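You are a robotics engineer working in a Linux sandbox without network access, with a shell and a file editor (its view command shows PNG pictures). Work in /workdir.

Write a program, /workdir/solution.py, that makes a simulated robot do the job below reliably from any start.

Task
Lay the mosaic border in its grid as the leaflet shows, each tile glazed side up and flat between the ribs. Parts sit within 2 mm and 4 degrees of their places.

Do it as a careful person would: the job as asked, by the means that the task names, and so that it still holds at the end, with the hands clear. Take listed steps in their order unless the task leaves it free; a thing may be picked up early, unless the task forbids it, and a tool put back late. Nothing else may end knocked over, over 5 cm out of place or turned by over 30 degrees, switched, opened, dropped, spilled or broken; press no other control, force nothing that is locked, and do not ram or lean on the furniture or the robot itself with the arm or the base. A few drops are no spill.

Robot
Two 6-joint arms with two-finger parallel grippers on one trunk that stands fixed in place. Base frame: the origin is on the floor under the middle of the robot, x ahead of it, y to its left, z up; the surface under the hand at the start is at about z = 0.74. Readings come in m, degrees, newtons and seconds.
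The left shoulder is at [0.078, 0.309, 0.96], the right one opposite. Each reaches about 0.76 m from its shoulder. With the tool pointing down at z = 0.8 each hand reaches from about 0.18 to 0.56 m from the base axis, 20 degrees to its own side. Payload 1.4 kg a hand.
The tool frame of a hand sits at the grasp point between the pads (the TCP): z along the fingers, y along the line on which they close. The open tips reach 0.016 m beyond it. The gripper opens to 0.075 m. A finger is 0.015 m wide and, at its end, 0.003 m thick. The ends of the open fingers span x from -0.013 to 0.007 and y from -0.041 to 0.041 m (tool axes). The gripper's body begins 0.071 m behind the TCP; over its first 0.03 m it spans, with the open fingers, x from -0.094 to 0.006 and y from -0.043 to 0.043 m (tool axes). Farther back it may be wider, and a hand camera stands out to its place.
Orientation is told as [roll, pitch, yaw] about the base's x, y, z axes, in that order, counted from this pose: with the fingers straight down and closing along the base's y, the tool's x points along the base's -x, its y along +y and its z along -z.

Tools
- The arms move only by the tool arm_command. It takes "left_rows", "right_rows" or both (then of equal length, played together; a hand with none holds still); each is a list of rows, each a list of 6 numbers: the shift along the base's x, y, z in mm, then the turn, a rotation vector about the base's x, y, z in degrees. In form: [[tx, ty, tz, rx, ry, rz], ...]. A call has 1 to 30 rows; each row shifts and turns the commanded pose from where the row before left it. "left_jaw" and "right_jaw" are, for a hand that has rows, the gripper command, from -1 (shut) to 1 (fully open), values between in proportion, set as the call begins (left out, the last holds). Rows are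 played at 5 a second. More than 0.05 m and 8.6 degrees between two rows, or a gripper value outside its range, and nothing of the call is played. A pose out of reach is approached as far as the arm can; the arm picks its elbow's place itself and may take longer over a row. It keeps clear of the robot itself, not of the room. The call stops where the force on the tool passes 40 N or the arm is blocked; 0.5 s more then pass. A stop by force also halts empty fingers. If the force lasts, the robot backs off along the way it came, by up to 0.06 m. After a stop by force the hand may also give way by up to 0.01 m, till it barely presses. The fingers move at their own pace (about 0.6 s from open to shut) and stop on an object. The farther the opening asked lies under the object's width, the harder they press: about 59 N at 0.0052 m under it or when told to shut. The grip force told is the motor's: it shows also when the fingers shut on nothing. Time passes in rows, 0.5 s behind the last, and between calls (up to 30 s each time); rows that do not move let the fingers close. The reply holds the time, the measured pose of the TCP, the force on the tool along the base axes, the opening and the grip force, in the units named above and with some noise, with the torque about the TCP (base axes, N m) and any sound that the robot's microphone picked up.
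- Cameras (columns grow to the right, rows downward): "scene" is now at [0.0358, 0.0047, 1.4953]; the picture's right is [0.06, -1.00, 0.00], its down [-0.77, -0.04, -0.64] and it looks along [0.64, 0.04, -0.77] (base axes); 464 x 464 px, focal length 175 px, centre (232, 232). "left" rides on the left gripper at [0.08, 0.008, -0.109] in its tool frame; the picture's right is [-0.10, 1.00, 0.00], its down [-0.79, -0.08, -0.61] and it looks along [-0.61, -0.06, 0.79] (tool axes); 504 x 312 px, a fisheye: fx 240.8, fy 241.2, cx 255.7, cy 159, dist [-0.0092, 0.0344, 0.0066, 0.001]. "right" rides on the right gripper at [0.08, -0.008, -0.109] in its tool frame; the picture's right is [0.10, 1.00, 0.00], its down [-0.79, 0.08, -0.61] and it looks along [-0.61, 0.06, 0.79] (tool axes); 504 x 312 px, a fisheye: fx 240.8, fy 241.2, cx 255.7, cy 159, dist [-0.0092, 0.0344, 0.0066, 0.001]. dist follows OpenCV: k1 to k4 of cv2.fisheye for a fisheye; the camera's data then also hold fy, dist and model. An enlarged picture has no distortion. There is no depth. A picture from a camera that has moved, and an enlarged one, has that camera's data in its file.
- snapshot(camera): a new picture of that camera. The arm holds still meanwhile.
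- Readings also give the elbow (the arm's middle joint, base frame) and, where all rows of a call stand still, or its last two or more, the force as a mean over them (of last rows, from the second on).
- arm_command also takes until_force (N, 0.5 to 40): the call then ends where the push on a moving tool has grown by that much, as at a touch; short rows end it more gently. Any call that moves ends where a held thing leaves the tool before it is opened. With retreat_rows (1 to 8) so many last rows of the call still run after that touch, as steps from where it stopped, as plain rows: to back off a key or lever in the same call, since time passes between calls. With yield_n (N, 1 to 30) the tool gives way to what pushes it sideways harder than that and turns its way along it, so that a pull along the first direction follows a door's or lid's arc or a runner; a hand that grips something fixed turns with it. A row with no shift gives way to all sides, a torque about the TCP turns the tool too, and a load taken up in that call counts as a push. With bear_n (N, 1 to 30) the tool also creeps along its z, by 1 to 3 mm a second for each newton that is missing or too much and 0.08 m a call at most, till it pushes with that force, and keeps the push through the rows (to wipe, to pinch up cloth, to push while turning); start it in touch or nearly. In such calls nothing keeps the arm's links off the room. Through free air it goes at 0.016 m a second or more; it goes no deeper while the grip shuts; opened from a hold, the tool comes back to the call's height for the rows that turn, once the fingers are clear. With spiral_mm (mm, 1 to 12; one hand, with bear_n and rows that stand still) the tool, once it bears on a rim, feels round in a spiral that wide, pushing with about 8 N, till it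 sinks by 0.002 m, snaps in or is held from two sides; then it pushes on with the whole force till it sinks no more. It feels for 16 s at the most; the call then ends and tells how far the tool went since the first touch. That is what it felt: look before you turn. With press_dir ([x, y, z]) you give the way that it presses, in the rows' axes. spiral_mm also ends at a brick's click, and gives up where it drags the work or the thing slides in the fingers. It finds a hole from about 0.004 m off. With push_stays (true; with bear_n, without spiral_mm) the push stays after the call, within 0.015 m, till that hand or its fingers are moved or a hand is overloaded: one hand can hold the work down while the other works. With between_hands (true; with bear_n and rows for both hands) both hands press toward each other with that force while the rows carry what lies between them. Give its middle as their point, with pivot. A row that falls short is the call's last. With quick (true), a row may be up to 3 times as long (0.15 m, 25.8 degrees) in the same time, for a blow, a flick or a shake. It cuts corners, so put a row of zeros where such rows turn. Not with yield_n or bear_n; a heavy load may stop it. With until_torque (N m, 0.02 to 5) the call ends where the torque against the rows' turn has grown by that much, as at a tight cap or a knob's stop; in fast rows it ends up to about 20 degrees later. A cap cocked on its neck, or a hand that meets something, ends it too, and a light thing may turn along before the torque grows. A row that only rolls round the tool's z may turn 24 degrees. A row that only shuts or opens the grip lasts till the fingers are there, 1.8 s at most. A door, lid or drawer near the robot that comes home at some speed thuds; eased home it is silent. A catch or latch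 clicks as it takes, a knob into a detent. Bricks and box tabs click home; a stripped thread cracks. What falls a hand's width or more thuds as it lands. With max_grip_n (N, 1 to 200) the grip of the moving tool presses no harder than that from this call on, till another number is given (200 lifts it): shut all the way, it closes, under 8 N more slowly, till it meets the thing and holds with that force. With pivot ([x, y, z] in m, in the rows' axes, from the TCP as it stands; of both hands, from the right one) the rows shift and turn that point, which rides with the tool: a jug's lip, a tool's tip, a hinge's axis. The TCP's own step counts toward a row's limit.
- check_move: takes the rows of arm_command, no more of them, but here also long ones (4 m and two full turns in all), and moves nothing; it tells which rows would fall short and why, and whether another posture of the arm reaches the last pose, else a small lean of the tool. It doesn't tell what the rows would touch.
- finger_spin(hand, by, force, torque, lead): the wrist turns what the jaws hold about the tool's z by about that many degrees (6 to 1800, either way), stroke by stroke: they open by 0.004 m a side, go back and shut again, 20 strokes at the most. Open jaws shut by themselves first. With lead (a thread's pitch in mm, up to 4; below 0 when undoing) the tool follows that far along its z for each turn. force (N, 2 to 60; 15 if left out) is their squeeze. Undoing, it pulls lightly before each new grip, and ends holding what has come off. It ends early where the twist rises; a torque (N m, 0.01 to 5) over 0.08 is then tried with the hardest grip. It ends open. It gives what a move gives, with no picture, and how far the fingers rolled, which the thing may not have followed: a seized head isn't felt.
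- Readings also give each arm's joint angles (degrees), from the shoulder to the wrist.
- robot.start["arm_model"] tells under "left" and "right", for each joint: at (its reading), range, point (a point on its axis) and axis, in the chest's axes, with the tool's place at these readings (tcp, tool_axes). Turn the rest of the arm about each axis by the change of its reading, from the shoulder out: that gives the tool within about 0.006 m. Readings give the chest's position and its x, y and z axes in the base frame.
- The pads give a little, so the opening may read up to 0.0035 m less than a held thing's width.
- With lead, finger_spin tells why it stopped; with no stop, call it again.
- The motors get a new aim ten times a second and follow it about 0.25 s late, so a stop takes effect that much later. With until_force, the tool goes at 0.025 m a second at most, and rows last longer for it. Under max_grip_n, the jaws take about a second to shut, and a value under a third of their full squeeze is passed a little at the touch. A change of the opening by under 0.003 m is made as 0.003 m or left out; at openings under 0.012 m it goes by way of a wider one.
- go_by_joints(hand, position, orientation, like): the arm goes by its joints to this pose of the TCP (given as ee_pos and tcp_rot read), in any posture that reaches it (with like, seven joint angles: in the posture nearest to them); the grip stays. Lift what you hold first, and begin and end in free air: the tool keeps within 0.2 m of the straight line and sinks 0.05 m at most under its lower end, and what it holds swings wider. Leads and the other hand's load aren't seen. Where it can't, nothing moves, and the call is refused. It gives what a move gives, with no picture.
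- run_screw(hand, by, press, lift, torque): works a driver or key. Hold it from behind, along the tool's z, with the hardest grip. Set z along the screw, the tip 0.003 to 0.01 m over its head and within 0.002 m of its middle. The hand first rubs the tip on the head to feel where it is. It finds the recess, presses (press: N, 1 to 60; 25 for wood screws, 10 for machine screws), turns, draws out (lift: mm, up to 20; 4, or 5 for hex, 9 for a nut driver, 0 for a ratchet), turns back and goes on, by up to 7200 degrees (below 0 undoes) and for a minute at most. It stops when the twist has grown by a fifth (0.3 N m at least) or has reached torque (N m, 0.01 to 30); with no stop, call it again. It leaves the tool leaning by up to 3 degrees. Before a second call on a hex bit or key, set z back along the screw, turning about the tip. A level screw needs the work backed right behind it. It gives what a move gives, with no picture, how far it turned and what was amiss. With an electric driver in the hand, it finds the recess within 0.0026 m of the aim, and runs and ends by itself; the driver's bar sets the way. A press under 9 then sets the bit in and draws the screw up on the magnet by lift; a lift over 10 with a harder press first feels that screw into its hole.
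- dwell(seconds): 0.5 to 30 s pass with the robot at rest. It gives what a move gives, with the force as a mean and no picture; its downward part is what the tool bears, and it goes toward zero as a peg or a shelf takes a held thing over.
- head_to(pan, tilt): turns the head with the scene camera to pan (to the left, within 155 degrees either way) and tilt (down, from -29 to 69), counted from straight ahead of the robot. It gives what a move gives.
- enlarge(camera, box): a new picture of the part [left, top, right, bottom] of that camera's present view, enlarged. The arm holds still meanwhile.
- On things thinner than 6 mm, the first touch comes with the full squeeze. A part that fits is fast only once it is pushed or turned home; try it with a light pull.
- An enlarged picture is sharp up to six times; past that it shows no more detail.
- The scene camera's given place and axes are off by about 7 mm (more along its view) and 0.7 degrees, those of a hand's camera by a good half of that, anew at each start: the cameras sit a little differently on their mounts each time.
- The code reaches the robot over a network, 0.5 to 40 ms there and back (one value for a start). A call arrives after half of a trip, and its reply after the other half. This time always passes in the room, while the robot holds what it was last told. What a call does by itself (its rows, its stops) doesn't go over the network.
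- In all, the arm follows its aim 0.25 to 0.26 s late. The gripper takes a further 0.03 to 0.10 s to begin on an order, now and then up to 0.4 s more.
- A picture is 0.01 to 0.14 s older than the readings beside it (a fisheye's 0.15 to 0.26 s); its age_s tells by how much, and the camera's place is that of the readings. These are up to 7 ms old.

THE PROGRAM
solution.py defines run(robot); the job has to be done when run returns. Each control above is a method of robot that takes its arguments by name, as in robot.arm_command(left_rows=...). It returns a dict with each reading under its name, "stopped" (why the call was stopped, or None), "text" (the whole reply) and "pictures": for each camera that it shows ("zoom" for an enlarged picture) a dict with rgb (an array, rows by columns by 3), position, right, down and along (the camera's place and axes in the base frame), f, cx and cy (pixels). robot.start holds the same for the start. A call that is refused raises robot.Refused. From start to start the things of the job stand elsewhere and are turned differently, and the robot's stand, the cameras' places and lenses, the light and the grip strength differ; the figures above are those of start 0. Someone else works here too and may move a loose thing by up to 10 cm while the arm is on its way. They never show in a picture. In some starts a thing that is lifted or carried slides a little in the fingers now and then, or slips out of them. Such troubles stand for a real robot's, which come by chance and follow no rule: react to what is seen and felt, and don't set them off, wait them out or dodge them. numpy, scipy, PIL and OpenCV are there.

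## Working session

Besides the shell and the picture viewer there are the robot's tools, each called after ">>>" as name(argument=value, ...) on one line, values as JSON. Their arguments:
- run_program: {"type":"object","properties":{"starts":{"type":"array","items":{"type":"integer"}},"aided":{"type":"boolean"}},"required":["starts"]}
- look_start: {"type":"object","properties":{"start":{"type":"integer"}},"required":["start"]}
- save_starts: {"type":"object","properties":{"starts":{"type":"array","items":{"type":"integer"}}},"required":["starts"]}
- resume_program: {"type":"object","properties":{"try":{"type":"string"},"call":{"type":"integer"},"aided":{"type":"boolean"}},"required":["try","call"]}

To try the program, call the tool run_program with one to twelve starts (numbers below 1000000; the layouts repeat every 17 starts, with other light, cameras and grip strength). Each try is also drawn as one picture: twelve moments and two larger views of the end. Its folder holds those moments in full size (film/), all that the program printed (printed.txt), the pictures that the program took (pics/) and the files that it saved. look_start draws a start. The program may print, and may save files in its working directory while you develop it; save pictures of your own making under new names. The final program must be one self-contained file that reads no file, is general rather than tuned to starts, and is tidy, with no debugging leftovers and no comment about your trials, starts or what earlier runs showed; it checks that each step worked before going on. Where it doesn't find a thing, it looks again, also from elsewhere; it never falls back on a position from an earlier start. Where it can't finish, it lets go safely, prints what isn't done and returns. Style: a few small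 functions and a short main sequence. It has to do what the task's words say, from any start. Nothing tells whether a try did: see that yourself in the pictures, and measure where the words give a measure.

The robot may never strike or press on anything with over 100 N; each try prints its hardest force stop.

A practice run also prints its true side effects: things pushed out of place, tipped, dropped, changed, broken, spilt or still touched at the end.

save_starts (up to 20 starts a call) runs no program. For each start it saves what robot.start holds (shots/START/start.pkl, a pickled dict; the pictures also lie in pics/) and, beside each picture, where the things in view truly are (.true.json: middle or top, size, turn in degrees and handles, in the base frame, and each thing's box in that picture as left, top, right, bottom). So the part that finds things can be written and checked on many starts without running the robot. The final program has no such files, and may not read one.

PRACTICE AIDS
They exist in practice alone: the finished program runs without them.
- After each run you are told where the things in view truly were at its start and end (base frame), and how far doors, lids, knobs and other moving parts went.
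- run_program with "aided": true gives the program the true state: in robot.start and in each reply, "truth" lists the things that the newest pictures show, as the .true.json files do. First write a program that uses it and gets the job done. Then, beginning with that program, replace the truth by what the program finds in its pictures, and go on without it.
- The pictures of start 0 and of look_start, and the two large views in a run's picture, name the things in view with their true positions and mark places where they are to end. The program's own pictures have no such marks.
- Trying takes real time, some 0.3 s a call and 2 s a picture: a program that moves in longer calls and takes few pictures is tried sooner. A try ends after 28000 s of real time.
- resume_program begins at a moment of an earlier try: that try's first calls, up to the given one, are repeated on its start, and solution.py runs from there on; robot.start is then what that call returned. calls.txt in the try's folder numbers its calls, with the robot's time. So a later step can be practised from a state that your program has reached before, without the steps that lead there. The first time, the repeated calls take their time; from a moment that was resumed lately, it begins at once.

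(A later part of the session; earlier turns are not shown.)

```bash
cd /workdir; cat dev/p1_core.py
```

```text
"""Lay the mosaic border in its grid, as the leaflet shows.

Lengths are in mm, angles in degrees, and poses are 4 x 4 matrices. The hand
cameras do the measuring: they learn each arm's error from the grid's ribs and
then guide every pick and every placement.
"""
from collections import Counter, namedtuple
from itertools import product

import cv2
import numpy as np
from scipy.ndimage import map_coordinates
from scipy.optimize import least_squares
from scipy.spatial.transform import Rotation

inv = np.linalg.inv
UP = np.array([0.0, 0.0, 1.0])

# The kit. The grid's frame lies in the middle of its ribs, on the cells' floor.
PITCH = 51.0
RIB_SECTION = np.array([(-0.9, 0), (-0.9, 3.3), (-0.5, 4.6), (0.5, 4.6), (0.9, 3.3), (0.9, 0)])
RIB_HEIGHT = 4.6
STRIPE_MIDDLE, STRIPE_SIZE = np.array([-61, 0, 0.2]), np.array([10, 120, 0])
PLATE_MIDDLE, PLATE_SIZE = (-3.4, 0, -5), np.array([129.6, 332, 10])
ROWS = {PITCH / 2: (2, 1, 2, 1, 2, 1, 2, 1), -PITCH / 2: (2, 2, 1, 2, 1, 2, 2)}  # widths in half pitches
SIZES = {'narrow': np.array([48, 22.5, 10]), 'square': np.array([48, 48, 10])}
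ROUNDING, OUTLINE = 1.0, 0.7  # the edges' radius, and how much of it shows the glaze's colour
GLAZES = {'red': 8, 'brown': 21, 'yellow': 34, 'green': 51}  # hues; the fifth glaze is black


# ---------------------------------------------------------------- geometry

def pose(place=(0, 0, 0), yaw=0.0, lean=0.0):
    """A frame at place, turned about the vertical; lean swings its lower end forward."""
    T = np.eye(4)
    T[:3, :3] = Rotation.from_euler('yz', [-lean, yaw], degrees=True).as_matrix()
    T[:3, 3] = place
    return T


def twist(x):
    """The pose (or poses) given by a shift and a rotation vector."""
    x = np.asarray(x, float)
    T = np.zeros(x.shape[:-1] + (4, 4))
    T[..., :3, :3] = Rotation.from_rotvec(x[..., 3:], degrees=True).as_matrix()
    T[..., :3, 3], T[..., 3, 3] = x[..., :3], 1
    return T


def untwist(T):
    return np.r_[T[:3, 3], Rotation.from_matrix(T[:3, :3]).as_rotvec(degrees=True)]


def gap(A, B):
    """The shift and turn from A to B, along the outer axes."""
    return np.r_[B[:3, 3] - A[:3, 3], Rotation.from_matrix(B[:3, :3] @ A[:3, :3].T).as_rotvec(degrees=True)]


def moved(T, x):
    """T after a shift and a turn about its own origin, along the outer axes."""
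    M = twist(np.r_[x, np.zeros(6 - len(x))])
    M[:3, :3], M[:3, 3] = M[:3, :3] @ T[:3, :3], M[:3, 3] + T[:3, 3]
    return M


def apply(T, points):
    return np.asarray(points) @ T[..., :3, :3].swapaxes(-1, -2) + (T[..., None, :3, 3] if T.ndim > 2 else T[:3, 3])


def heading(T):
    return np.degrees(np.arctan2(-T[0, 1], T[1, 1]))


def slant(T):
    return np.degrees(np.arccos(min(1, T[2, 2])))


def level(T, height=None):
    """T made level, and put at this height if one is given."""
    return pose((*T[:2, 3], T[2, 3] if height is None else height), heading(T))


def apart(A, B):
    return np.linalg.norm(A[:2, 3] - B[:2, 3])


def unit(v):
    return v / (np.linalg.norm(v, axis=-1, keepdims=True) + 1e-12)


def corners(size):
    return np.array([(x, y, z) for x in (-.5, .5) for y in (-.5, .5) for z in (-.5, .5)]) * size


def clearance(points, boxes):
    """The least distance from any of the points to any of the boxes."""
    return min(np.linalg.norm(np.maximum(abs(apply(inv(box), points)) - size / 2, 0), axis=1).min() for box, size in boxes)


def hidden_by(box, size, eye, points):
    """Which points a box hides from the eye."""
    eye, points = apply(inv(box), eye), apply(inv(box), points)
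    ray = points - eye + 1e-9
    a, b = (-size / 2 - eye) / ray, (size / 2 - eye) / ray
    enter, leave = np.minimum(a, b).max(1), np.maximum(a, b).min(1)
    return (enter < leave) & (enter < 1) & (leave > 0)


def grid_cells():
    """Each cell's shape and the pose of a tile seated in it, in the leaflet's order."""
    cells = []
    for x, widths in ROWS.items():
        for width, end in zip(widths, np.cumsum(widths)):
            y = (6 - end + width / 2) * PITCH / 2
            cells.append(('narrow' if width == 1 else 'square', pose((x, y, 5))))
    return cells


CELLS = grid_cells()


# ---------------------------------------------------------------- edge models
# An edge model gives, for an eye in the thing's frame, rows of: a point on a
# visible edge (3), the edge's direction (3), the way to its brighter side if
# that is known (3), and a weight.

def edge_rows(points, along, bright=(0, 0, 0), weight=1.0):
    count = len(points)
    return np.c_[points, np.broadcast_to(along, (count, 3)), np.broadcast_to(bright, (count, 3)),
                 np.broadcast_to(weight, count)]


def box_edges(size, eye, step=2.0):
    """The outline of a dark box with a light underside, and the gleam along its near upper edges."""
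    rows, axes = [], np.eye(3)
    for k in range(3):
        i, j = (k + 1) % 3, (k + 2) % 3
        run = np.linspace(-1, 1, max(2, int(size[k] / step) - 2))[:, None] * (size[k] / 2 - 3) * axes[k]
        for a in (-axes[i], axes[i]):
            for b in (-axes[j], axes[j]):
                core = (a + b) * (size / 2 - ROUNDING)
                sight = unit((eye - core) * (1 - axes[k]))
                out = np.cross(axes[k], sight)
                facing = sorted((sight @ a, sight @ b))
                if facing[0] > 0.25 and core[2] > 0:
                    gleam = core + ROUNDING * unit(sight + 0.6 * UP) + run
                    rows += [edge_rows(gleam + 0.35 * way, axes[k], -way, 0.25) for way in (out, -out)]
                elif facing[0] <= 0.25 < facing[1]:
                    out = out * np.sign(out @ (a + b))
                    rows.append(edge_rows(core + OUTLINE * out + run, axes[k], out * (core[2] < 0)))
    return np.concatenate(rows)


def rib_lines(step=3.0):
    """Points along the foot of all ribs, away from their crossings, and the ribs' directions."""
    crossings = {x: (6 - np.r_[0, np.cumsum(widths)]) * PITCH / 2 for x, widths in ROWS.items()}
    lines = [(x + dx, y, 0, 1, 0, 0) for x, ys in crossings.items() for y in ys for dx in np.arange(-18, 21, step)]
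    for x in (-PITCH, 0, PITCH):
        near = np.concatenate([ys for row, ys in crossings.items() if abs(row - x) < PITCH])
        lines += [(x, y, 0, 0, 1, 0) for y in np.arange(-150, 151, step) if abs(near - y).min() > 4]
    return np.array(lines)[:, :3], np.array(lines)[:, 3:]


RIB_POINTS, RIB_WAYS = rib_lines()


def grid_edges(eye):
    """The outlines of the light ribs, of the dark plate and of its stripe."""
    across = np.cross(RIB_WAYS, UP)
    section = RIB_POINTS[:, None] + across[:, None] * RIB_SECTION[:, :1] + UP * RIB_SECTION[:, 1:]
    slope = ((section - eye) * across[:, None]).sum(2) / (eye[2] - section[..., 2])
    rows = []
    for outermost, inward in ((slope.argmin(1), across), (slope.argmax(1), -across)):
        points = section[np.arange(len(section)), outermost]
        crisp = (points[:, 2] > 0) | (abs(slope[:, 0]) < 0.3)
        rows.append(edge_rows(points, RIB_WAYS, inward)[crisp])
    plate = box_edges(PLATE_SIZE + 0.6, eye - PLATE_MIDDLE, step=5)
    plate = plate[(plate[:, 9] == 1) & (plate[:, 5] == 0)]
    outward = plate[:, :3] * (1 - plate[:, 3:6]) * (1, 1, 0)
    rows.append(edge_rows(plate[:, :3] + PLATE_MIDDLE, plate[:, 3:6], unit(outward), 0.3))
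    for along, across, count, weight in (((0, 1, 0), (1, 0, 0), 30, 1), ((1, 0, 0), (0, 1, 0), 5, 3)):
        run = np.linspace(-0.35, 0.35, count)[:, None] * along
        rows += [edge_rows(STRIPE_MIDDLE + STRIPE_SIZE * (run + np.multiply(across, side)), along, weight=weight)
                 for side in (-0.5, 0.5)]
    return np.concatenate(rows)


# ---------------------------------------------------------------- pictures

class View:
    """An enlarged (pinhole) picture. Poses given to its methods are in the hand's frame."""

    def __init__(self, picture, mount, fingers, gains=1):
        self.rgb = (picture['rgb'] * gains).astype(np.float32)
        self.tone = np.sqrt(cv2.GaussianBlur(self.rgb, (0, 0), 0.8) + 8)
        self.f, self.centre = picture['f'], np.array([picture['cx'], picture['cy']]) - 0.5
        self.eye, self.to_camera = mount[:3, 3], inv(mount)
        self.free = np.zeros(self.rgb.shape[:2], np.uint8)
        self.free[4:-4, 4:-4] = 1
        for hull in fingers:
            cv2.fillConvexPoly(self.free, cv2.convexHull(self.pixels(np.eye(4), hull).round().astype(np.int32)), 0)

    def pixels(self, T, points):
        seen = apply(self.to_camera @ T, points)
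        return seen[..., :2] / np.maximum(seen[..., 2:], 5) * self.f + self.centre

    @staticmethod
    def at(image, pixels):
        """The image's values at pixels given in an array of any shape; zero outside of it."""
        where = [pixels[..., 1], pixels[..., 0]]
        if image.ndim == 2:
            return map_coordinates(image, where, order=1)
        return np.stack([map_coordinates(image[..., c], where, order=1) for c in range(image.shape[2])], -1)

    def overhead(self, plane, step=2, extent=280):
        """The picture redrawn on the x-y plane of a pose: the points, their tones, and which of them show."""
        points = np.mgrid[-extent:extent:step, -extent:extent:step, :1].transpose(3, 1, 2, 0)[0].astype(float)
        pixels = self.pixels(plane, points)
        return points, self.at(self.tone, pixels), self.at(self.free, pixels) > 0

    def colours(self, T, points):
        return self.at(self.rgb, self.pixels(T, points))

    def fingertip(self, guess):
        """The pixel of a fingertip near guess: the middle of the topmost sharp outline there."""
        scale, (u, v) = self.scale(np.eye(4), [guess]), self.pixels(np.eye(4), guess)
        red = np.log(cv2.GaussianBlur(self.rgb[..., 0], (0, 0), 1.5) + 10)
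        rows, columns = np.indices(red.shape)
        sharpness = np.hypot(*np.gradient(red)) * (abs(columns - u) < 11 * scale) * (abs(rows - v) < 14 * scale)
        sharp = sharpness > 0.45 * np.percentile(sharpness[sharpness > 0], 99)
        weight = sharpness * sharp * np.clip(rows[sharp].min() + 1.2 * scale - rows, 0, 1)
        return np.array([np.average(columns, weights=weight), np.average(rows, weights=weight)])

    def edges(self, T, model, screens=()):
        """The model's edges that show at T, with their pixels and normals there."""
        rows = model(apply(inv(T), self.eye))
        shown = self.at(self.free, self.pixels(T, rows[:, :3])) > 0
        for box, size in screens:
            shown &= ~hidden_by(box, size, self.eye, apply(T, rows[:, :3]))
        rows = rows[shown]
        spot = self.pixels(T, rows[:, :3])
        normal = unit(self.pixels(T, rows[:, :3] + rows[:, 3:6]) - spot)[:, ::-1] * (-1, 1)
        flip = ((self.pixels(T, rows[:, :3] + rows[:, 6:9]) - spot) * normal).sum(1) < 0
        return rows, spot, np.where(flip[:, None], -normal, normal)

    def scale(self, T, points):
        """Pixels per mm at these points."""
        return self.f / max(30, np.median(apply(self.to_camera @ T, points)[:, 2]))

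    def edge_energy(self, blur):
        """Per pixel, the direction of edges (as a tensor) with their strength levelled, blurred."""
        dx, dy = (cv2.Sobel(self.tone, cv2.CV_32F, *order) / 8 for order in ((1, 0), (0, 1)))
        xx, xy, yy = (cv2.GaussianBlur(v.sum(2), (0, 0), 1) for v in (dx * dx, dx * dy, dy * dy))
        tensor = np.dstack([xx - yy, 2 * xy]) * (self.free / (xx + yy + 0.02))[..., None]
        return cv2.GaussianBlur(tensor, (0, 0), max(blur, 0.5))

    def search(self, T, model, spread, screens=(), count=1500):
        """The pose near T, within spread (its own axes), whose edges best follow the picture's."""
        rng = np.random.default_rng(0)
        rows, _, _ = self.edges(T, model, screens)
        if len(rows) < 12:
            return T
        rows = rows[::1 + len(rows) // 150]
        spread, scale = np.asarray(spread, float), self.scale(T, rows[:, :3])
        tries = rng.normal(size=(count, 6)) * spread
        for blur in np.geomspace(max(spread[:2].max() / 3, 0.8), 0.4, 5):
            poses = T @ twist(tries)
            spot = self.pixels(poses, rows[:, :3])
            way = unit(self.pixels(poses, rows[:, :3] + rows[:, 3:6]) - spot)
            energy = self.at(self.edge_energy(blur * scale), spot)
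            follows = energy[..., 0] * (way[..., 1] ** 2 - way[..., 0] ** 2) - energy[..., 1] * 2 * way.prod(-1)
            score = follows @ rows[:, 9]
            score = score / max(score.max(), 1e-6) - 0.004 * ((tries / spread) ** 2).sum(1)
            best = tries[np.argsort(-score)[:count // 40]]
            tries = best[rng.integers(len(best), size=count)] + rng.normal(size=(count, 6)) * spread * blur / spread[:2].max()
            tries[:len(best)] = best
        return T @ twist(best[0])

    def find_edges(self, rows, spot, normal, reach):
        """How far along its normal each edge lies, within reach pixels, and how clear it is."""
        steps = np.arange(-reach - 1, reach + 1.1, 0.5)
        sideways = normal[:, None, None, ::-1] * (-1, 1) * np.array([-3, -1.5, 0, 1.5, 3])[:, None]
        probes = spot[:, None, None] + normal[:, None, None] * steps[:, None, None] + sideways
        profile = self.at(self.tone, probes).mean(2)
        rise, steps = profile[:, 4:] - profile[:, :-4], steps[2:-2]
        contrast = np.sqrt(1.5 * rise.mean(2) ** 2 + 12 * rise.var(2))
        strength = np.where(rows[:, 6:9].any(1)[:, None], rise[..., 2] * 1.7, contrast)
        strength = strength * (self.at(self.free, probes[:, 2:-2, 2]) > 0)
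        i, k = np.arange(len(rows)), (strength * np.exp(-0.7 * (steps / reach) ** 2)).argmax(1)
        k = np.clip(k, 1, len(steps) - 2)
        before, top, after = strength[i, k - 1], strength[i, k], strength[i, k + 1]
        offset = steps[k] + 0.25 * np.clip((before - after) / np.minimum(before - 2 * top + after, -1e-6), -1, 1)
        return offset, np.clip(top / 0.25 - 0.5, 0, 1) * (top >= np.maximum(before, after))

    def fit(self, T, model, prior, spread, screens=(), reaches=(2, 1.2, 0.8, 0.5)):
        """Refine T on the edges, held toward prior by spread. Returns it, the share of edges met, and its covariance."""
        stiffness, share = np.diag(np.asarray(spread, float) ** -2), 0.0
        information = stiffness
        for reach in reaches:
            rows, spot, normal = self.edges(T, model, screens)
            if len(rows) < 12:
                return T, 0.0, inv(stiffness)
            reach = max(2, round(reach * self.scale(T, rows[:, :3])))
            offset, clarity = self.find_edges(rows, spot, normal, reach)
            found = spot + normal * offset[:, None]
            for soft in (0.6 * reach, 0.4 * reach, 0.3 * reach):
                nudged = T @ twist(np.r_[np.zeros((1, 6)), np.eye(6) * 0.01])
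                miss = ((self.pixels(nudged, rows[:, :3]) - found) * normal).sum(2)
                slope, miss = (miss[1:] - miss[0]) * 100, miss[0]
                weight = 0.5 * rows[:, 9] * clarity / (1 + (miss / max(soft, 0.8)) ** 2) ** 2
                information = (slope * weight) @ slope.T + stiffness
                T = T @ twist(-np.linalg.solve(information, slope @ (weight * miss) + stiffness @ untwist(inv(prior) @ T)))
            share = np.average(clarity * (abs(miss) < 1.3), weights=rows[:, 9])
        return T, share, inv(information)

    def locate(self, model, prior, spread, screens=(), guesses=()):
        """The best pose within spread of prior, and the share of its edges that are met."""
        starts = (prior, self.search(prior, model, spread, screens), *guesses)
        return max((self.fit(start, model, prior, spread, screens)[:2] for start in starts), key=lambda fit: fit[1])


# ---------------------------------------------------------------- arms

# The hand's frame lies between the fingertips, at their corner on the camera's
# side. With the fingers straight down at no yaw, its axes are the base's.
HAND_IN_TOOL = twist((7, 0, 16, 0, 180, 0))
FINGER = np.array([(-0.5, -0.6, -0.5), (11, -0.6, -0.5), (-0.5, 3.5, -0.5), (11, 3.5, -0.5), (-0.5, 11, 25),
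                   (38, -0.6, 25), (-0.5, -0.6, 25)])
KNUCKLE = np.array([(-0.5, -0.6, 25), (-0.5, 11, 25), (38, -0.6, 25), (-2, 38, 62), (-2, -0.6, 62), (100, -0.6, 62),
                    (100, 38, 62)])
BODY = corners(np.array([104, 150, 30])) + (50, 0, 96)
TIP_MARK = np.array([0.0, 1.6, 1.55])
MAX_OPENING = 75.0
# What may be amiss with an arm: its joints' zeros, their give under load, the hand's seat and the base's place.
ERROR_SPREAD = np.r_[4, 1, 1, 3, 3, 3, [0.15] * 6, [0.7] * 3, [0.4] * 3, [20] * 3]
PLAY = np.array([1.0, 1.0, 1.0, 0.2, 0.2, 0.2])


class Arm:
    """One arm with its camera. Poses are true ones, as far as its error has been learnt."""

    def __init__(self, robot, side):
        self.robot, self.side, self.sign = robot, side, 1 if side == 'left' else -1
        model, self.camera = robot.start['arm_model'][side], robot.start['pictures'][side]
        self.used = [i for i, axis in enumerate(model['axis']) if any(axis)]
        self.zero, self.limits, axes, points = (np.array(model[key])[self.used] for key in ('at', 'range', 'axis', 'point'))
        self.note(robot.start)
        self.axes, self.rest = unit(axes), self.read
        self.points = (points - model['tcp'] + robot.start[side + '_ee_pos']) * 1000
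        self.command = self.read
        seen_from = np.eye(4)
        seen_from[:3, :3] = Rotation.from_matrix(np.c_[self.camera['right'], self.camera['down'], self.camera['along']]).as_matrix()
        seen_from[:3, 3] = np.multiply(self.camera['position'], 1000)
        self.mount, self.gains = inv(self.read) @ seen_from, np.ones(3)
        self.error, self.doubt = np.zeros(len(ERROR_SPREAD)), np.diag(ERROR_SPREAD ** 2)

    def note(self, reply):
        tool = pose(np.multiply(reply[self.side + '_ee_pos'], 1000))
        tool[:3, :3] = Rotation.from_euler('xyz', reply[self.side + '_tcp_rot'], degrees=True).as_matrix() * (-1, 1, -1)
        self.read = tool @ HAND_IN_TOOL
        self.angles = np.array(reply[self.side + '_joint angles'])[self.used]
        self.opening = reply[self.side + '_gripper_width'] * 1000

    def chain(self, angles):
        """The hand's pose as the motors reckon it at these angles, and its Jacobian."""
        turns = twist(np.c_[np.zeros((6, 3)), self.axes * (angles - self.zero)[:, None]])
        T, axes, points = np.eye(4), [], []
        for turn, axis, point in zip(turns, self.axes, self.points):
            axes.append(T[:3, :3] @ axis)
            points.append(apply(T, point))
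            turn[:3, 3] = point - turn[:3, :3] @ point
            T = T @ turn
        T = T @ self.rest
        return T, np.c_[np.radians(np.cross(axes, T[:3, 3] - points)), axes].T

    def true_chain(self, angles, error=None):
        error = self.error if error is None else error
        jacobian = self.chain(angles)[1]
        T = self.chain(angles + error[:6] + error[6:12] * jacobian[2])[0]
        return pose(error[18:]) @ T @ twist(error[12:18]), jacobian

    def solve(self, target, chain=None, start=(0, 45, 80, 45, 90, 0)):
        """The joint angles for a pose, or None if it is out of reach."""
        angles = np.array(start, float)
        for _ in range(25):
            T, jacobian = (chain or self.true_chain)(angles)
            miss = gap(T, target)
            if abs(miss).max() < 0.01:
                return angles
            step = np.linalg.solve(jacobian.T @ jacobian + 1e-4 * np.eye(6), jacobian.T @ miss)
            angles = np.clip(angles + step / max(1, abs(step).max() / 25), *self.limits.T)
        return None

    def reaches(self, target):
        """Whether the pose is reached with the elbow still bent and all joints off their stops."""
        solutions = (self.solve(moved(target, (0, 0, height))) for height in (40, 0))
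        return all(q is not None and q[2] > 38 and (abs(q[:, None] - self.limits) > 6).all() for q in solutions)

    def where(self, error=None):
        angles = self.solve(self.read, self.chain, self.angles)
        return self.true_chain(self.angles if angles is None else angles, error)[0]

    def outlook(self):
        """How the hand's true pose depends on the error, and the covariance that results."""
        here = self.where()
        slope = np.array([gap(here, self.where(self.error + 0.01 * e)) for e in np.eye(len(self.error))]).T * 100
        return slope, slope @ self.doubt @ slope.T + np.diag(PLAY ** 2)

    def learn(self, seen):
        """Improve the error from a true pose of the hand."""
        before = self.error
        for _ in range(2):
            slope, covariance = self.outlook()
            gain = self.doubt @ slope.T @ inv(covariance)
            self.error = before + gain @ (gap(self.where(), seen) + slope @ (self.error - before))
        self.doubt = self.doubt - gain @ slope @ self.doubt

    def follow(self, path, speed=30, turn=6, rest=1, **options):
        """Command the hand through poses as the motors reckon them; speed and turn are per row."""
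        rows, tool = [], inv(HAND_IN_TOOL)
        for point in path:
            step = gap(self.command @ tool, point @ tool)
            count = int(max(np.linalg.norm(step[:3]) / speed, np.linalg.norm(step[3:]) / turn)) + 1
            rows += [(step / count).tolist()] * count
            self.command = point
        rows += [[0.0] * 6] * rest
        for i in range(0, len(rows), 30):
            reply = self.robot.arm_command(**{self.side + '_rows': rows[i:i + 30]}, **options)
            self.note(reply)
            if reply['stopped'] or 'out of reach' in reply['text']:
                self.command = self.read
                raise Trouble(reply['stopped'] or f'the {self.side} arm fell short')

    def aim(self, target):
        angles = self.solve(target)
        if angles is None:
            raise Trouble(f'a pose is out of the {self.side} arm\'s reach')
        return angles

    def go(self, *targets, **options):
        self.follow([self.chain(self.aim(target))[0] for target in targets], **options)

    def shift(self, step, **options):
        self.follow([moved(self.command, step)], **options)

    def jaws(self, opening, **options):
        self.follow([], rest=4, **{self.side + '_jaw': float(np.clip(2 * opening / MAX_OPENING - 1, -1, 1))}, **options)

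    def settle(self, target, lift=10):
        """Come down on a pose with every joint running the same way as each time before."""
        low, high = self.aim(target), self.aim(moved(target, (0, 0, lift)))
        back = high - 0.8 * np.where(abs(low - high) > 0.05, np.sign(low - high), 1)
        self.follow([self.chain(angles)[0] for angles in (high, back, back, high, low)], speed=6, rest=2)

    def touch_down(self):
        """Lower the hand until it stays behind its command, resting on something with a few newtons."""
        slack = self.read[2, 3] - self.command[2, 3]
        for step in (6, 3, 3, 3, 3, 3, 3, 3, 3):
            self.shift((0, 0, -step), speed=2, rest=2)
            DEBUG and print('   touch', self.read[2, 3] - self.command[2, 3] - slack)
            if self.read[2, 3] - self.command[2, 3] - slack > 2.8:
                return
        raise Trouble(f'the {self.side} hand felt nothing under it')

    def steer(self, target, measure, tolerance, hover):
        """Bring the hand to the pose that measure() gives in the hand's frame; it is expected near target."""
        landings = 0
        for _ in range(12):
            self.settle(moved(target, (0, 0, hover)))
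            here = self.where()
            miss = gap(here, here @ measure()) + (0, 0, hover, 0, 0, 0)
            DEBUG and print('   steer', hover, miss)
            if not hover and (abs(miss) < np.multiply(tolerance, 0.85 + 0.15 * landings)).all():
                return
            landings += not hover
            target = moved(target, miss * (0.6 if landings > 1 else 1))
            hover *= abs(miss).max() > 5
        raise Trouble(f'the {self.side} hand did not come to rest where it should')

    def find_fingers(self):
        """Correct the camera's seat from the fingertips, seen at two openings. Tells whether they agreed."""
        sightings = []
        for opening in (30, 70):
            self.jaws(opening)
            view = self.look((0, 0, 0), 22)
            marks = (TIP_MARK + (0, self.opening / 2, 0)) * [(1, 1, 1), (1, -1, 1)]
            sightings.append((view, marks, np.array([view.fingertip(mark) for mark in marks])))

        def miss(x):
            return np.r_[np.ravel([view.pixels(twist(x), marks) - seen for view, marks, seen in sightings]), x[3:] / 2]

        best = least_squares(miss, np.zeros(6))
        DEBUG and print(self.side, best.x, abs(best.fun).max())
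        if abs(best.fun).max() < 1.2:
            self.mount = inv(twist(best.x)) @ self.mount
        return abs(best.fun).max() < 1.2

    def look(self, point, half_angle):
        """An enlarged picture round a point given in the hand's frame."""
        x, y, z = apply(inv(self.mount), point)
        off_axis = np.hypot(x, y) + 1e-9
        middle = self.camera['f'] * np.arctan2(off_axis, z) * np.array([x, y]) / off_axis + (self.camera['cx'], self.camera['cy'])
        half = self.camera['f'] * np.radians(half_angle)
        middle = np.clip(middle, half, np.array(self.camera['rgb'].shape[1::-1]) - half)
        reply = self.robot.enlarge(camera=self.side, box=np.r_[middle - half, middle + half].tolist())
        fingers = [(hull + (0, self.opening / 2, 0)) * (1, side, 1) for hull in (FINGER, KNUCKLE) for side in (-1, 1)]
        return View(reply['pictures']['zoom'], self.mount, fingers + [BODY], self.gains)


class Trouble(Exception):
    """A step did not work."""
```

```bash
cd /workdir; cat dev/p2_find.py
```

```text
# ---------------------------------------------------------------- finding things

VIVID=0.3
def grid_guesses(view, plane):
    """Poses of the grid that a blue stripe on this plane would stand for."""
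    points, tone, shown = view.overhead(plane, extent=400)
    blue = np.log((tone[..., 2] + 1) / (tone[..., 0] + 1))
    count, labels = cv2.connectedComponents((shown & (blue > np.percentile(blue[shown], 99.9) - 0.25)).astype(np.uint8))
    for label in range(1, count):
        blob = points[labels == label]
        if len(blob) > 100:
            spreads, axes = np.linalg.eigh(np.cov(blob[:, :2].T))
            if 0.7 < np.sqrt(12 * spreads[1]) / STRIPE_SIZE[1] < 1.3:
                yaw = np.degrees(np.arctan(-axes[0, 1] / axes[1, 1]))
                yield plane @ pose(blob.mean(0), yaw) @ pose(-STRIPE_MIDDLE)


def tile_guesses(view, plane, step=2):
    """Shapes and poses of tile-sized patches on this plane that stand out on all sides, and how clearly, best first."""
    points, tone, shown = view.overhead(plane, step, 200)
    tone = np.log(tone + 1)
    coloured = cv2.blur(tone[..., :2].max(2) - tone[..., 2], (7, 7)) > VIVID
    offsets = np.mgrid[-48:49:step, -48:49:step, :1].transpose(3, 1, 2, 0)[0]
    scores, kinds = [], [(shape, yaw) for shape, turn in (('narrow', 180), ('square', 90)) for yaw in range(0, turn, 6)]

    def weigh(image, kernel):
        return cv2.filter2D(image.astype(np.float32), -1, kernel * 1.0, borderType=cv2.BORDER_CONSTANT)

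    for shape, yaw in kinds:
        local = apply(pose(yaw=-yaw), offsets)[..., :2]
        beyond, contrasts = abs(local) - SIZES[shape][:2] / 2, []
        for k, sign in ((0, 1), (0, -1), (1, 1), (1, -1)):
            side = (beyond[..., 1 - k] < -1) & (sign * local[..., k] > 0)
            outer, inner = side & (abs(beyond[..., k] - 7) < 3), side & (abs(beyond[..., k] + 4) < 4)
            rise = weigh(tone, outer / outer.sum() - inner / inner.sum())
            # A glaze is vivid, or else darker than what lies round it.
            contrasts.append((abs(rise[..., 2]) + 3 * rise.std(2)) * np.where(coloured | (rise.mean(2) > 0), 1, -1))
        scores.append(0.4 * np.min(contrasts, 0) + 0.6 * np.mean(contrasts, 0))
    best = np.max(scores, 0) * (cv2.distanceTransform(shown.astype(np.uint8), cv2.DIST_L2, 5) * step > 36)
    while best.max() > 0.27:
        peak = np.unravel_index(best.argmax(), best.shape)
        shape, yaw = kinds[np.argmax([score[peak] for score in scores])]
        yield shape, plane @ pose(points[peak], yaw), best.max()
        best[np.linalg.norm(points - points[peak], axis=2) < 30] = 0


def patch(size):
    """Points spread over the middle of a tile's top."""
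    return np.array([(x, y, 0.5) for x in np.linspace(-0.3, 0.3, 7) for y in np.linspace(-0.25, 0.25, 7)]) * size


def glaze(samples):
    """The name of the colour that most of these samples show."""
    red, green, blue = np.median(samples, 0)
    if min(red, green, blue) > 0.63 * max(red, green, blue):
        return 'black'
    hue = np.degrees(np.arctan2(green - blue, red - blue))
    return min(GLAZES, key=lambda name: abs(GLAZES[name] - hue))


def read_pattern(view):
    """The cells' colours in the leaflet's plan of the mosaic, or None if no such plan is clearly seen."""
    rgb = cv2.GaussianBlur(view.rgb, (0, 0), 0.8)
    paper = cv2.GaussianBlur(cv2.morphologyEx(rgb[..., 2], cv2.MORPH_CLOSE, np.ones((91, 91))), (0, 0), 5) + 1
    rgb = rgb / paper[..., None]
    printed = cv2.morphologyEx((rgb.min(2) < 0.6).astype(np.uint8), cv2.MORPH_OPEN, np.ones((5, 5)))
    plate = (corners(PLATE_SIZE)[[0, 2, 6, 4]] + PLATE_MIDDLE)[:, :2].astype(np.float32)
    patches = [apply(cell, patch(SIZES[shape])) for shape, cell in CELLS] + [STRIPE_MIDDLE + patch(STRIPE_SIZE)]
    for outline in cv2.findContours(printed, cv2.RETR_LIST, cv2.CHAIN_APPROX_NONE)[0]:
        quad = cv2.approxPolyDP(cv2.convexHull(outline), 0.03 * cv2.arcLength(outline, True), True)[:, 0]
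        if len(quad) == 4 and cv2.contourArea(quad) > 2500:
            quad = quad[np.argsort(np.arctan2(*(quad - quad.mean(0)).T[::-1]))].astype(np.float32)
            pixels = cv2.perspectiveTransform(np.array(patches)[..., :2], cv2.getPerspectiveTransform(plate, quad))
            *cells, stripe = view.at(rgb, pixels)
            even = np.std(cells, 1).max(1).mean() < 0.045
            if even and np.median(stripe[:, 2] - 1.3 * stripe[:, 0]) > 0 and view.at(view.free, pixels).all():
                return [glaze(samples) for samples in cells]
    return None
```

```bash
cd /workdir; cat dev/p3_bench.py dev/p4_plan.py
```

```text
# ---------------------------------------------------------------- the bench

TABLE_HEIGHT = 740.0
MAT_TOP, TABLE_TOP = -10.0, -19.0  # heights over the cells' floor
ROUND_THE_GRID = [(-40, 260), (40, 260), (120, 260), (120, 80), (120, -80), (120, -260), (40, -260), (-40, -260)]
EVERYWHERE = [(x, y) for x in range(-180, 151, 55) for y in range(-400, 401, 160)]


class Tile:
    def __init__(self, kind, place, clarity=1.0):
        self.kind, self.size, self.pose, self.clarity = kind, SIZES[kind[0]], place, clarity
        self.stray = False  # it lies aslant, on the grid or on another tile

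    def edges(self, eye):
        return box_edges(self.size, eye)


class Bench:
    """What is known of the grid and the tiles, and the two arms that take turns over them."""

    def __init__(self, robot):
        self.arms = [Arm(robot, side) for side in ('left', 'right')]
        self.out = list(self.arms)  # the arms that are not parked
        self.grid = self.mat = pose((450, 0, TABLE_HEIGHT - TABLE_TOP))
        self.grid_moved = False
        self.loose, self.laid, self.held = [], {}, None  # a held tile's pose is in the hand's frame

    def seat(self, cell):
        return self.grid @ CELLS[cell][1]

    def boxes(self, hand=np.eye(4)):
        """The loose and the laid tiles as boxes, in a hand's frame."""
        tiles = [(tile.pose, tile.size) for tile in self.loose]
        tiles += [(self.seat(cell), tile.size) for cell, tile in self.laid.items()]
        return [(inv(hand) @ place, size) for place, size in tiles]

    def obstacles(self, but=None):
        plate = self.grid @ pose(PLATE_MIDDLE + UP * RIB_HEIGHT / 2), PLATE_SIZE + UP * RIB_HEIGHT
        return [plate] + [box for box in self.boxes() if but is None or apart(box[0], but.pose) > 0]

    def rise(self, arm):
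        """Lift a hand clear of all tiles; a tile is carried low. Returns that height."""
        height = self.grid[2, 3] + (25 if self.held and not self.held.stray else 40)
        if arm.where()[2, 3] < height - 3:
            arm.shift(UP * (height - arm.where()[2, 3]), speed=12)
        return height

    def park(self, arm):
        self.rise(arm)
        arm.go(pose((260, arm.sign * 430, TABLE_HEIGHT + 160)))
        self.out.remove(arm)

    def travel(self, arm, target, **options):
        """Take an arm to a pose by a way above all tiles, with the other arm parked."""
        for other in [other for other in self.out if other is not arm]:
            self.park(other)
        self.out = [arm]
        arm.go(moved(target, UP * max(0, self.rise(arm) - target[2, 3])), target, **options)

    def reach(self, spot, distance, leans=range(0, 41, 5), yaws=(0, 35)):
        """The arm and pose that point at a spot from this distance with least lean and turn; or None."""
        ways = [(lean + yaw / 2 + 12 * (arm not in self.out), arm, pose(spot, -arm.sign * yaw, lean) @ pose(UP * distance))
                for lean in leans for yaw in yaws for arm in self.arms]
        return next(((arm, target) for _, arm, target in sorted(ways, key=lambda way: way[0]) if arm.reaches(target)), None)

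    def look_at(self, spot, distance=143, half_angle=30, **options):
        """Look at a spot past the open fingers. Returns the arm and its view."""
        way = self.reach(spot, distance, **options)
        if way is None:
            return None, None
        arm, target = way
        self.travel(arm, target @ pose((-9, 0, 0)), rest=2)
        if arm.opening < 70:
            arm.jaws(MAX_OPENING)
        return arm, arm.look((0, 0, -distance), half_angle)

    def sight(self, arm, view, spread=2.0, screens=()):
        """The hand's true pose, from the grid in its view."""
        hand = arm.where()
        grid, share = view.locate(grid_edges, inv(hand) @ self.grid, spread * np.array([1, 1, 1, 0.2, 0.2, 0.2]),
                                  self.boxes(hand) + list(screens))
        DEBUG and print('   grid', gap(hand, self.grid @ inv(grid)), round(share, 2))
        if share < 0.4:
            self.grid_moved = True
            raise Trouble('the grid is not where it was')
        return self.grid @ inv(grid)

    def find_grid(self, arm):
        """Look from several places until the grid shows. Returns its pose in the hand's frame, and that view."""
        for x, y, lean in ((400, 60, 5), (380, 200, 10), (400, -60, 15), (320, 120, 0)):
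            self.travel(arm, pose((x, arm.sign * y, TABLE_HEIGHT + 220), 0, lean), rest=2)
            arm.jaws(MAX_OPENING)
            view, hand = arm.look((0, 0, 0), 36), arm.where()
            for guess in grid_guesses(view, inv(hand) @ level(hand, self.grid[2, 3])):
                laid = [(guess @ CELLS[cell][1], tile.size) for cell, tile in self.laid.items()]
                grid, share = view.locate(grid_edges, guess, (6, 6, 10, 3, 3, 3), laid)
                DEBUG and print('   found grid', untwist(hand @ grid), round(share, 2))
                if share > 0.55:
                    return grid, view
        raise Trouble('the grid was not found')

    def follow_grid(self):
        """Find the grid anew after it has been moved."""
        arm = self.out[0]
        grid, _ = self.find_grid(arm)
        self.grid, self.grid_moved = level(arm.where() @ grid, self.grid[2, 3]), False

    def calibrate(self, arm):
        """Learn how the arm's camera sits and sees colours, and how far the arm errs."""
        for x, y in ((240, 380), (280, 300), (300, 470)):
            self.travel(arm, pose((x, arm.sign * y, TABLE_HEIGHT + 110)), rest=2)
            if arm.find_fingers():
                break
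        grid, view = self.find_grid(arm)
        arm.gains = 90 / np.median(view.colours(grid, [cell[:3, 3] * (1, 1, 0) for _, cell in CELLS]), 0)
        if arm is self.arms[0]:
            self.grid = self.mat = level(arm.where() @ grid, self.grid[2, 3])
        arm.learn(self.grid @ inv(grid))
        for x, y, z, yaw, lean in ((-25, 130, 110, -20, 10), (-25, 20, 70, 10, 30), (5, 120, 50, 0, 15)):
            target = self.grid @ pose((x, arm.sign * y, z), arm.sign * yaw, lean)
            if arm.reaches(target):
                self.travel(arm, target, rest=2)
                arm.learn(self.sight(arm, arm.look((-10, 0, 0), 30), 4))

    def read_leaflet(self):
        """The kind of tile that the leaflet behind the grid shows in each cell."""
        for distance in (220, 150):
            for y in (-60, 60, -180, 180):
                arm, view = self.look_at(apply(self.mat, (240, y, 50)), distance, 34, leans=range(45, 70, 5))
                colours = arm and read_pattern(view)
                if colours:
                    return [(shape, colour) for (shape, _), colour in zip(CELLS, colours)]
        raise Trouble('the leaflet could not be read')

    def scan(self, spot, **options):
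        """Look at a spot on the mat's plane. Gives what look like tiles there, and the view with its hand's pose."""
        arm, view = self.look_at(apply(self.mat, (*spot, MAT_TOP)), **options)
        if arm:
            hand = arm.where()
            for shape, guess, clarity in tile_guesses(view, inv(hand) @ self.mat @ pose((*spot, MAT_TOP + 5))):
                if apply(inv(self.mat) @ hand, guess[:3, 3])[0] < 200:
                    yield Tile((shape, glaze(view.colours(guess, patch(SIZES[shape])))), hand @ guess, clarity), view, hand

    def survey(self):
        """Note the tiles that lie round the grid."""
        for spot in ROUND_THE_GRID:
            for tile, view, hand in self.scan(spot):
                rivals = [other for other in self.loose if apart(other.pose, tile.pose) < 34]
                if all(other.clarity < tile.clarity for other in rivals):
                    place, share = view.locate(tile.edges, inv(hand) @ tile.pose, (4, 4, 1.5, 0.3, 0.3, 6))
                    DEBUG and print('   scan', tile.kind, untwist(hand @ place)[[0, 1, 2, 5]], round(tile.clarity, 2), round(share, 2))
                    if share > 0.45:
                        tile.pose = level(hand @ place)
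                        self.loose = [other for other in self.loose if other not in rivals] + [tile]

    def inspect(self, tile, eye):
        """Look closely at a tile that was glimpsed from eye and may lie on anything. Tells whether it is there."""
        ray = (eye - tile.pose[:3, 3]) / (eye[2] - tile.pose[2, 3])
        arm, view = self.look_at(tile.pose[:3, 3] + 5 * ray, 65, 26)
        if arm is None:
            return False
        hand = arm.where()
        fits = [view.locate(tile.edges, inv(hand) @ moved(tile.pose, height * ray), (4, 4, 3, 6, 6, 5)) for height in (-9, 0, 10, 18)]
        place, share = max(fits, key=lambda fit: fit[1])
        tile.pose = hand @ place
        shadow = apply(tile.pose, patch(tile.size) * (1.6, 1.9, 0))
        tile.stray = slant(tile.pose) > 4 or clearance(shadow, [(box, size + 60 * UP) for box, size in self.obstacles()]) == 0
        DEBUG and print('INSPECT', tile.kind, untwist(tile.pose), [round(float(f[1]), 2) for f in fits], tile.stray, TRUTH(tile.pose))
        if not tile.stray:
            tile.pose = level(tile.pose)
        return share > 0.45

    def missing(self, kinds):
        return Counter(kinds) - Counter(tile.kind for tile in [*self.loose, *self.laid.values()])

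    def search(self, kinds):
        """Look round, from the hand outward and then from another side, until all tiles of these kinds are known."""
        near = apply(inv(self.mat), self.out[0].where()[:3, 3])[:2]
        spots = sorted([near] + EVERYWHERE, key=lambda spot: np.linalg.norm(np.subtract(spot, near) * (2, 1)))
        for spot, yaw in [(spot, yaw) for yaw in (0, 35) for spot in spots]:
            if not self.missing(kinds):
                return
            for tile, view, hand in self.scan(spot, yaws=[yaw]):
                twins = [other.pose for other in self.loose if other.kind[1] == tile.kind[1]]
                twins += [self.seat(cell) for cell, other in self.laid.items() if other.kind[1] == tile.kind[1]]
                new = all(apart(twin, tile.pose) > 16 for twin in twins)
                DEBUG and print('   glimpse', tile.kind, untwist(tile.pose)[[0, 1, 5]], round(tile.clarity, 2), new)
                if new and tile.kind in self.missing(kinds) and self.inspect(tile, apply(hand, view.eye)):
                    self.loose.append(tile)


# ---------------------------------------------------------------- planning

Hold = namedtuple('Hold', 'arm tile grip width play')  # grip: the hand's pose in the tile's frame
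LAYING_LEAN, FETCHING_LEAN = 25, 40


def finger_points(width, play):
    """Points of the room that the fingers' ends need to open and shut round a tile."""
    return np.array([(x, side * (width / 2 + y), z) for side in (-1, 1) for z in (0, 7, 14)
                     for x in np.linspace(0, 11 + z, 4) for y in np.linspace(1, play + 3.5 + 0.3 * z, 3)])


def holds(bench, tile, most_lean):
    """The ways to take a tile clear of its neighbours, easiest first. The fingertips reach its underside if they can."""
    obstacles = bench.obstacles(but=tile)
    ways = product((7, 5, 3.5) if tile.stray else (10,), (7, 4), (0, 90, 180, 270), range(5, most_lean + 1, 5))
    for depth, play, turn, lean in sorted(ways, key=lambda way: way[3] - 5 * way[0] - 4 * way[1]
                                          + abs(heading(tile.pose @ pose(yaw=way[2]))) / 4):
        width, grip = tile.size[0 if turn % 180 else 1], pose(yaw=turn) @ pose((0.17 * lean - 7, 0, 5 - depth), 0, lean)
        hand = tile.pose @ grip
        upright = abs(heading(hand)) < 110 and slant(hand) < most_lean + 3
        if upright and clearance(apply(hand, finger_points(width, play)), obstacles) > 1.3:
            yield from (Hold(arm, tile, grip, width, play) for arm in bench.arms if arm.reaches(hand))


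def direct(bench, tile, cell):
    """A hold with which one arm lays the tile in its cell with little lean, or None."""
    for hold in holds(bench, tile, LAYING_LEAN):
        if hold.width == tile.size[1] and hold.arm.reaches(bench.seat(cell) @ pose(yaw=-heading(hold.grip)) @ hold.grip):
            return hold
    return None


def table_places(bench, arm, grip):
    """Free places on the bare table, in front of the mat, where the arm can set down a tile held like this."""
    x, z = apply(bench.mat, (-124, 0, TABLE_TOP + 5))[[0, 2]]
    for y, yaw in product((60, -25, 145, -110, 230, -195), (0, -45, 45)):
        place = pose((x, arm.sign * y, z), yaw - heading(grip))
        free = clearance([place[:3, 3]], [(box, size + 60 * UP) for box, size in bench.obstacles()]) > 50
        if free and arm.reaches(place @ grip):
            yield place


def by_way_of_table(bench, tile, cell=None):
    """A hold and a place on the table for the tile, from where it can go straight to the cell if one is given; or None."""
    for hold in holds(bench, tile, FETCHING_LEAN):
        for place in table_places(bench, hold.arm, hold.grip):
            if cell is None or direct(bench, Tile(tile.kind, place), cell):
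                return hold, place
    return None


def way_out(bench, tile):
    """A step by which a tile that can't be gripped may be slid to where it can, or None."""
    for length, angle in product((12, 25, 40), range(0, 360, 45)):
        step = apply(pose(yaw=angle), (-length, 0, 0))
        shifted = Tile(tile.kind, moved(tile.pose, step))
        shifted.stray, others = tile.stray, [other for other in bench.loose if other is not tile]
        bench.loose, known = others, bench.loose
        free = tile.stray or clearance(apply(shifted.pose, patch(tile.size) * (1.7, 2.1, 0)), bench.obstacles()) > 0
        found = free and any(holds(bench, shifted, FETCHING_LEAN - 5))
        bench.loose = known
        if found:
            return step
    return None
```

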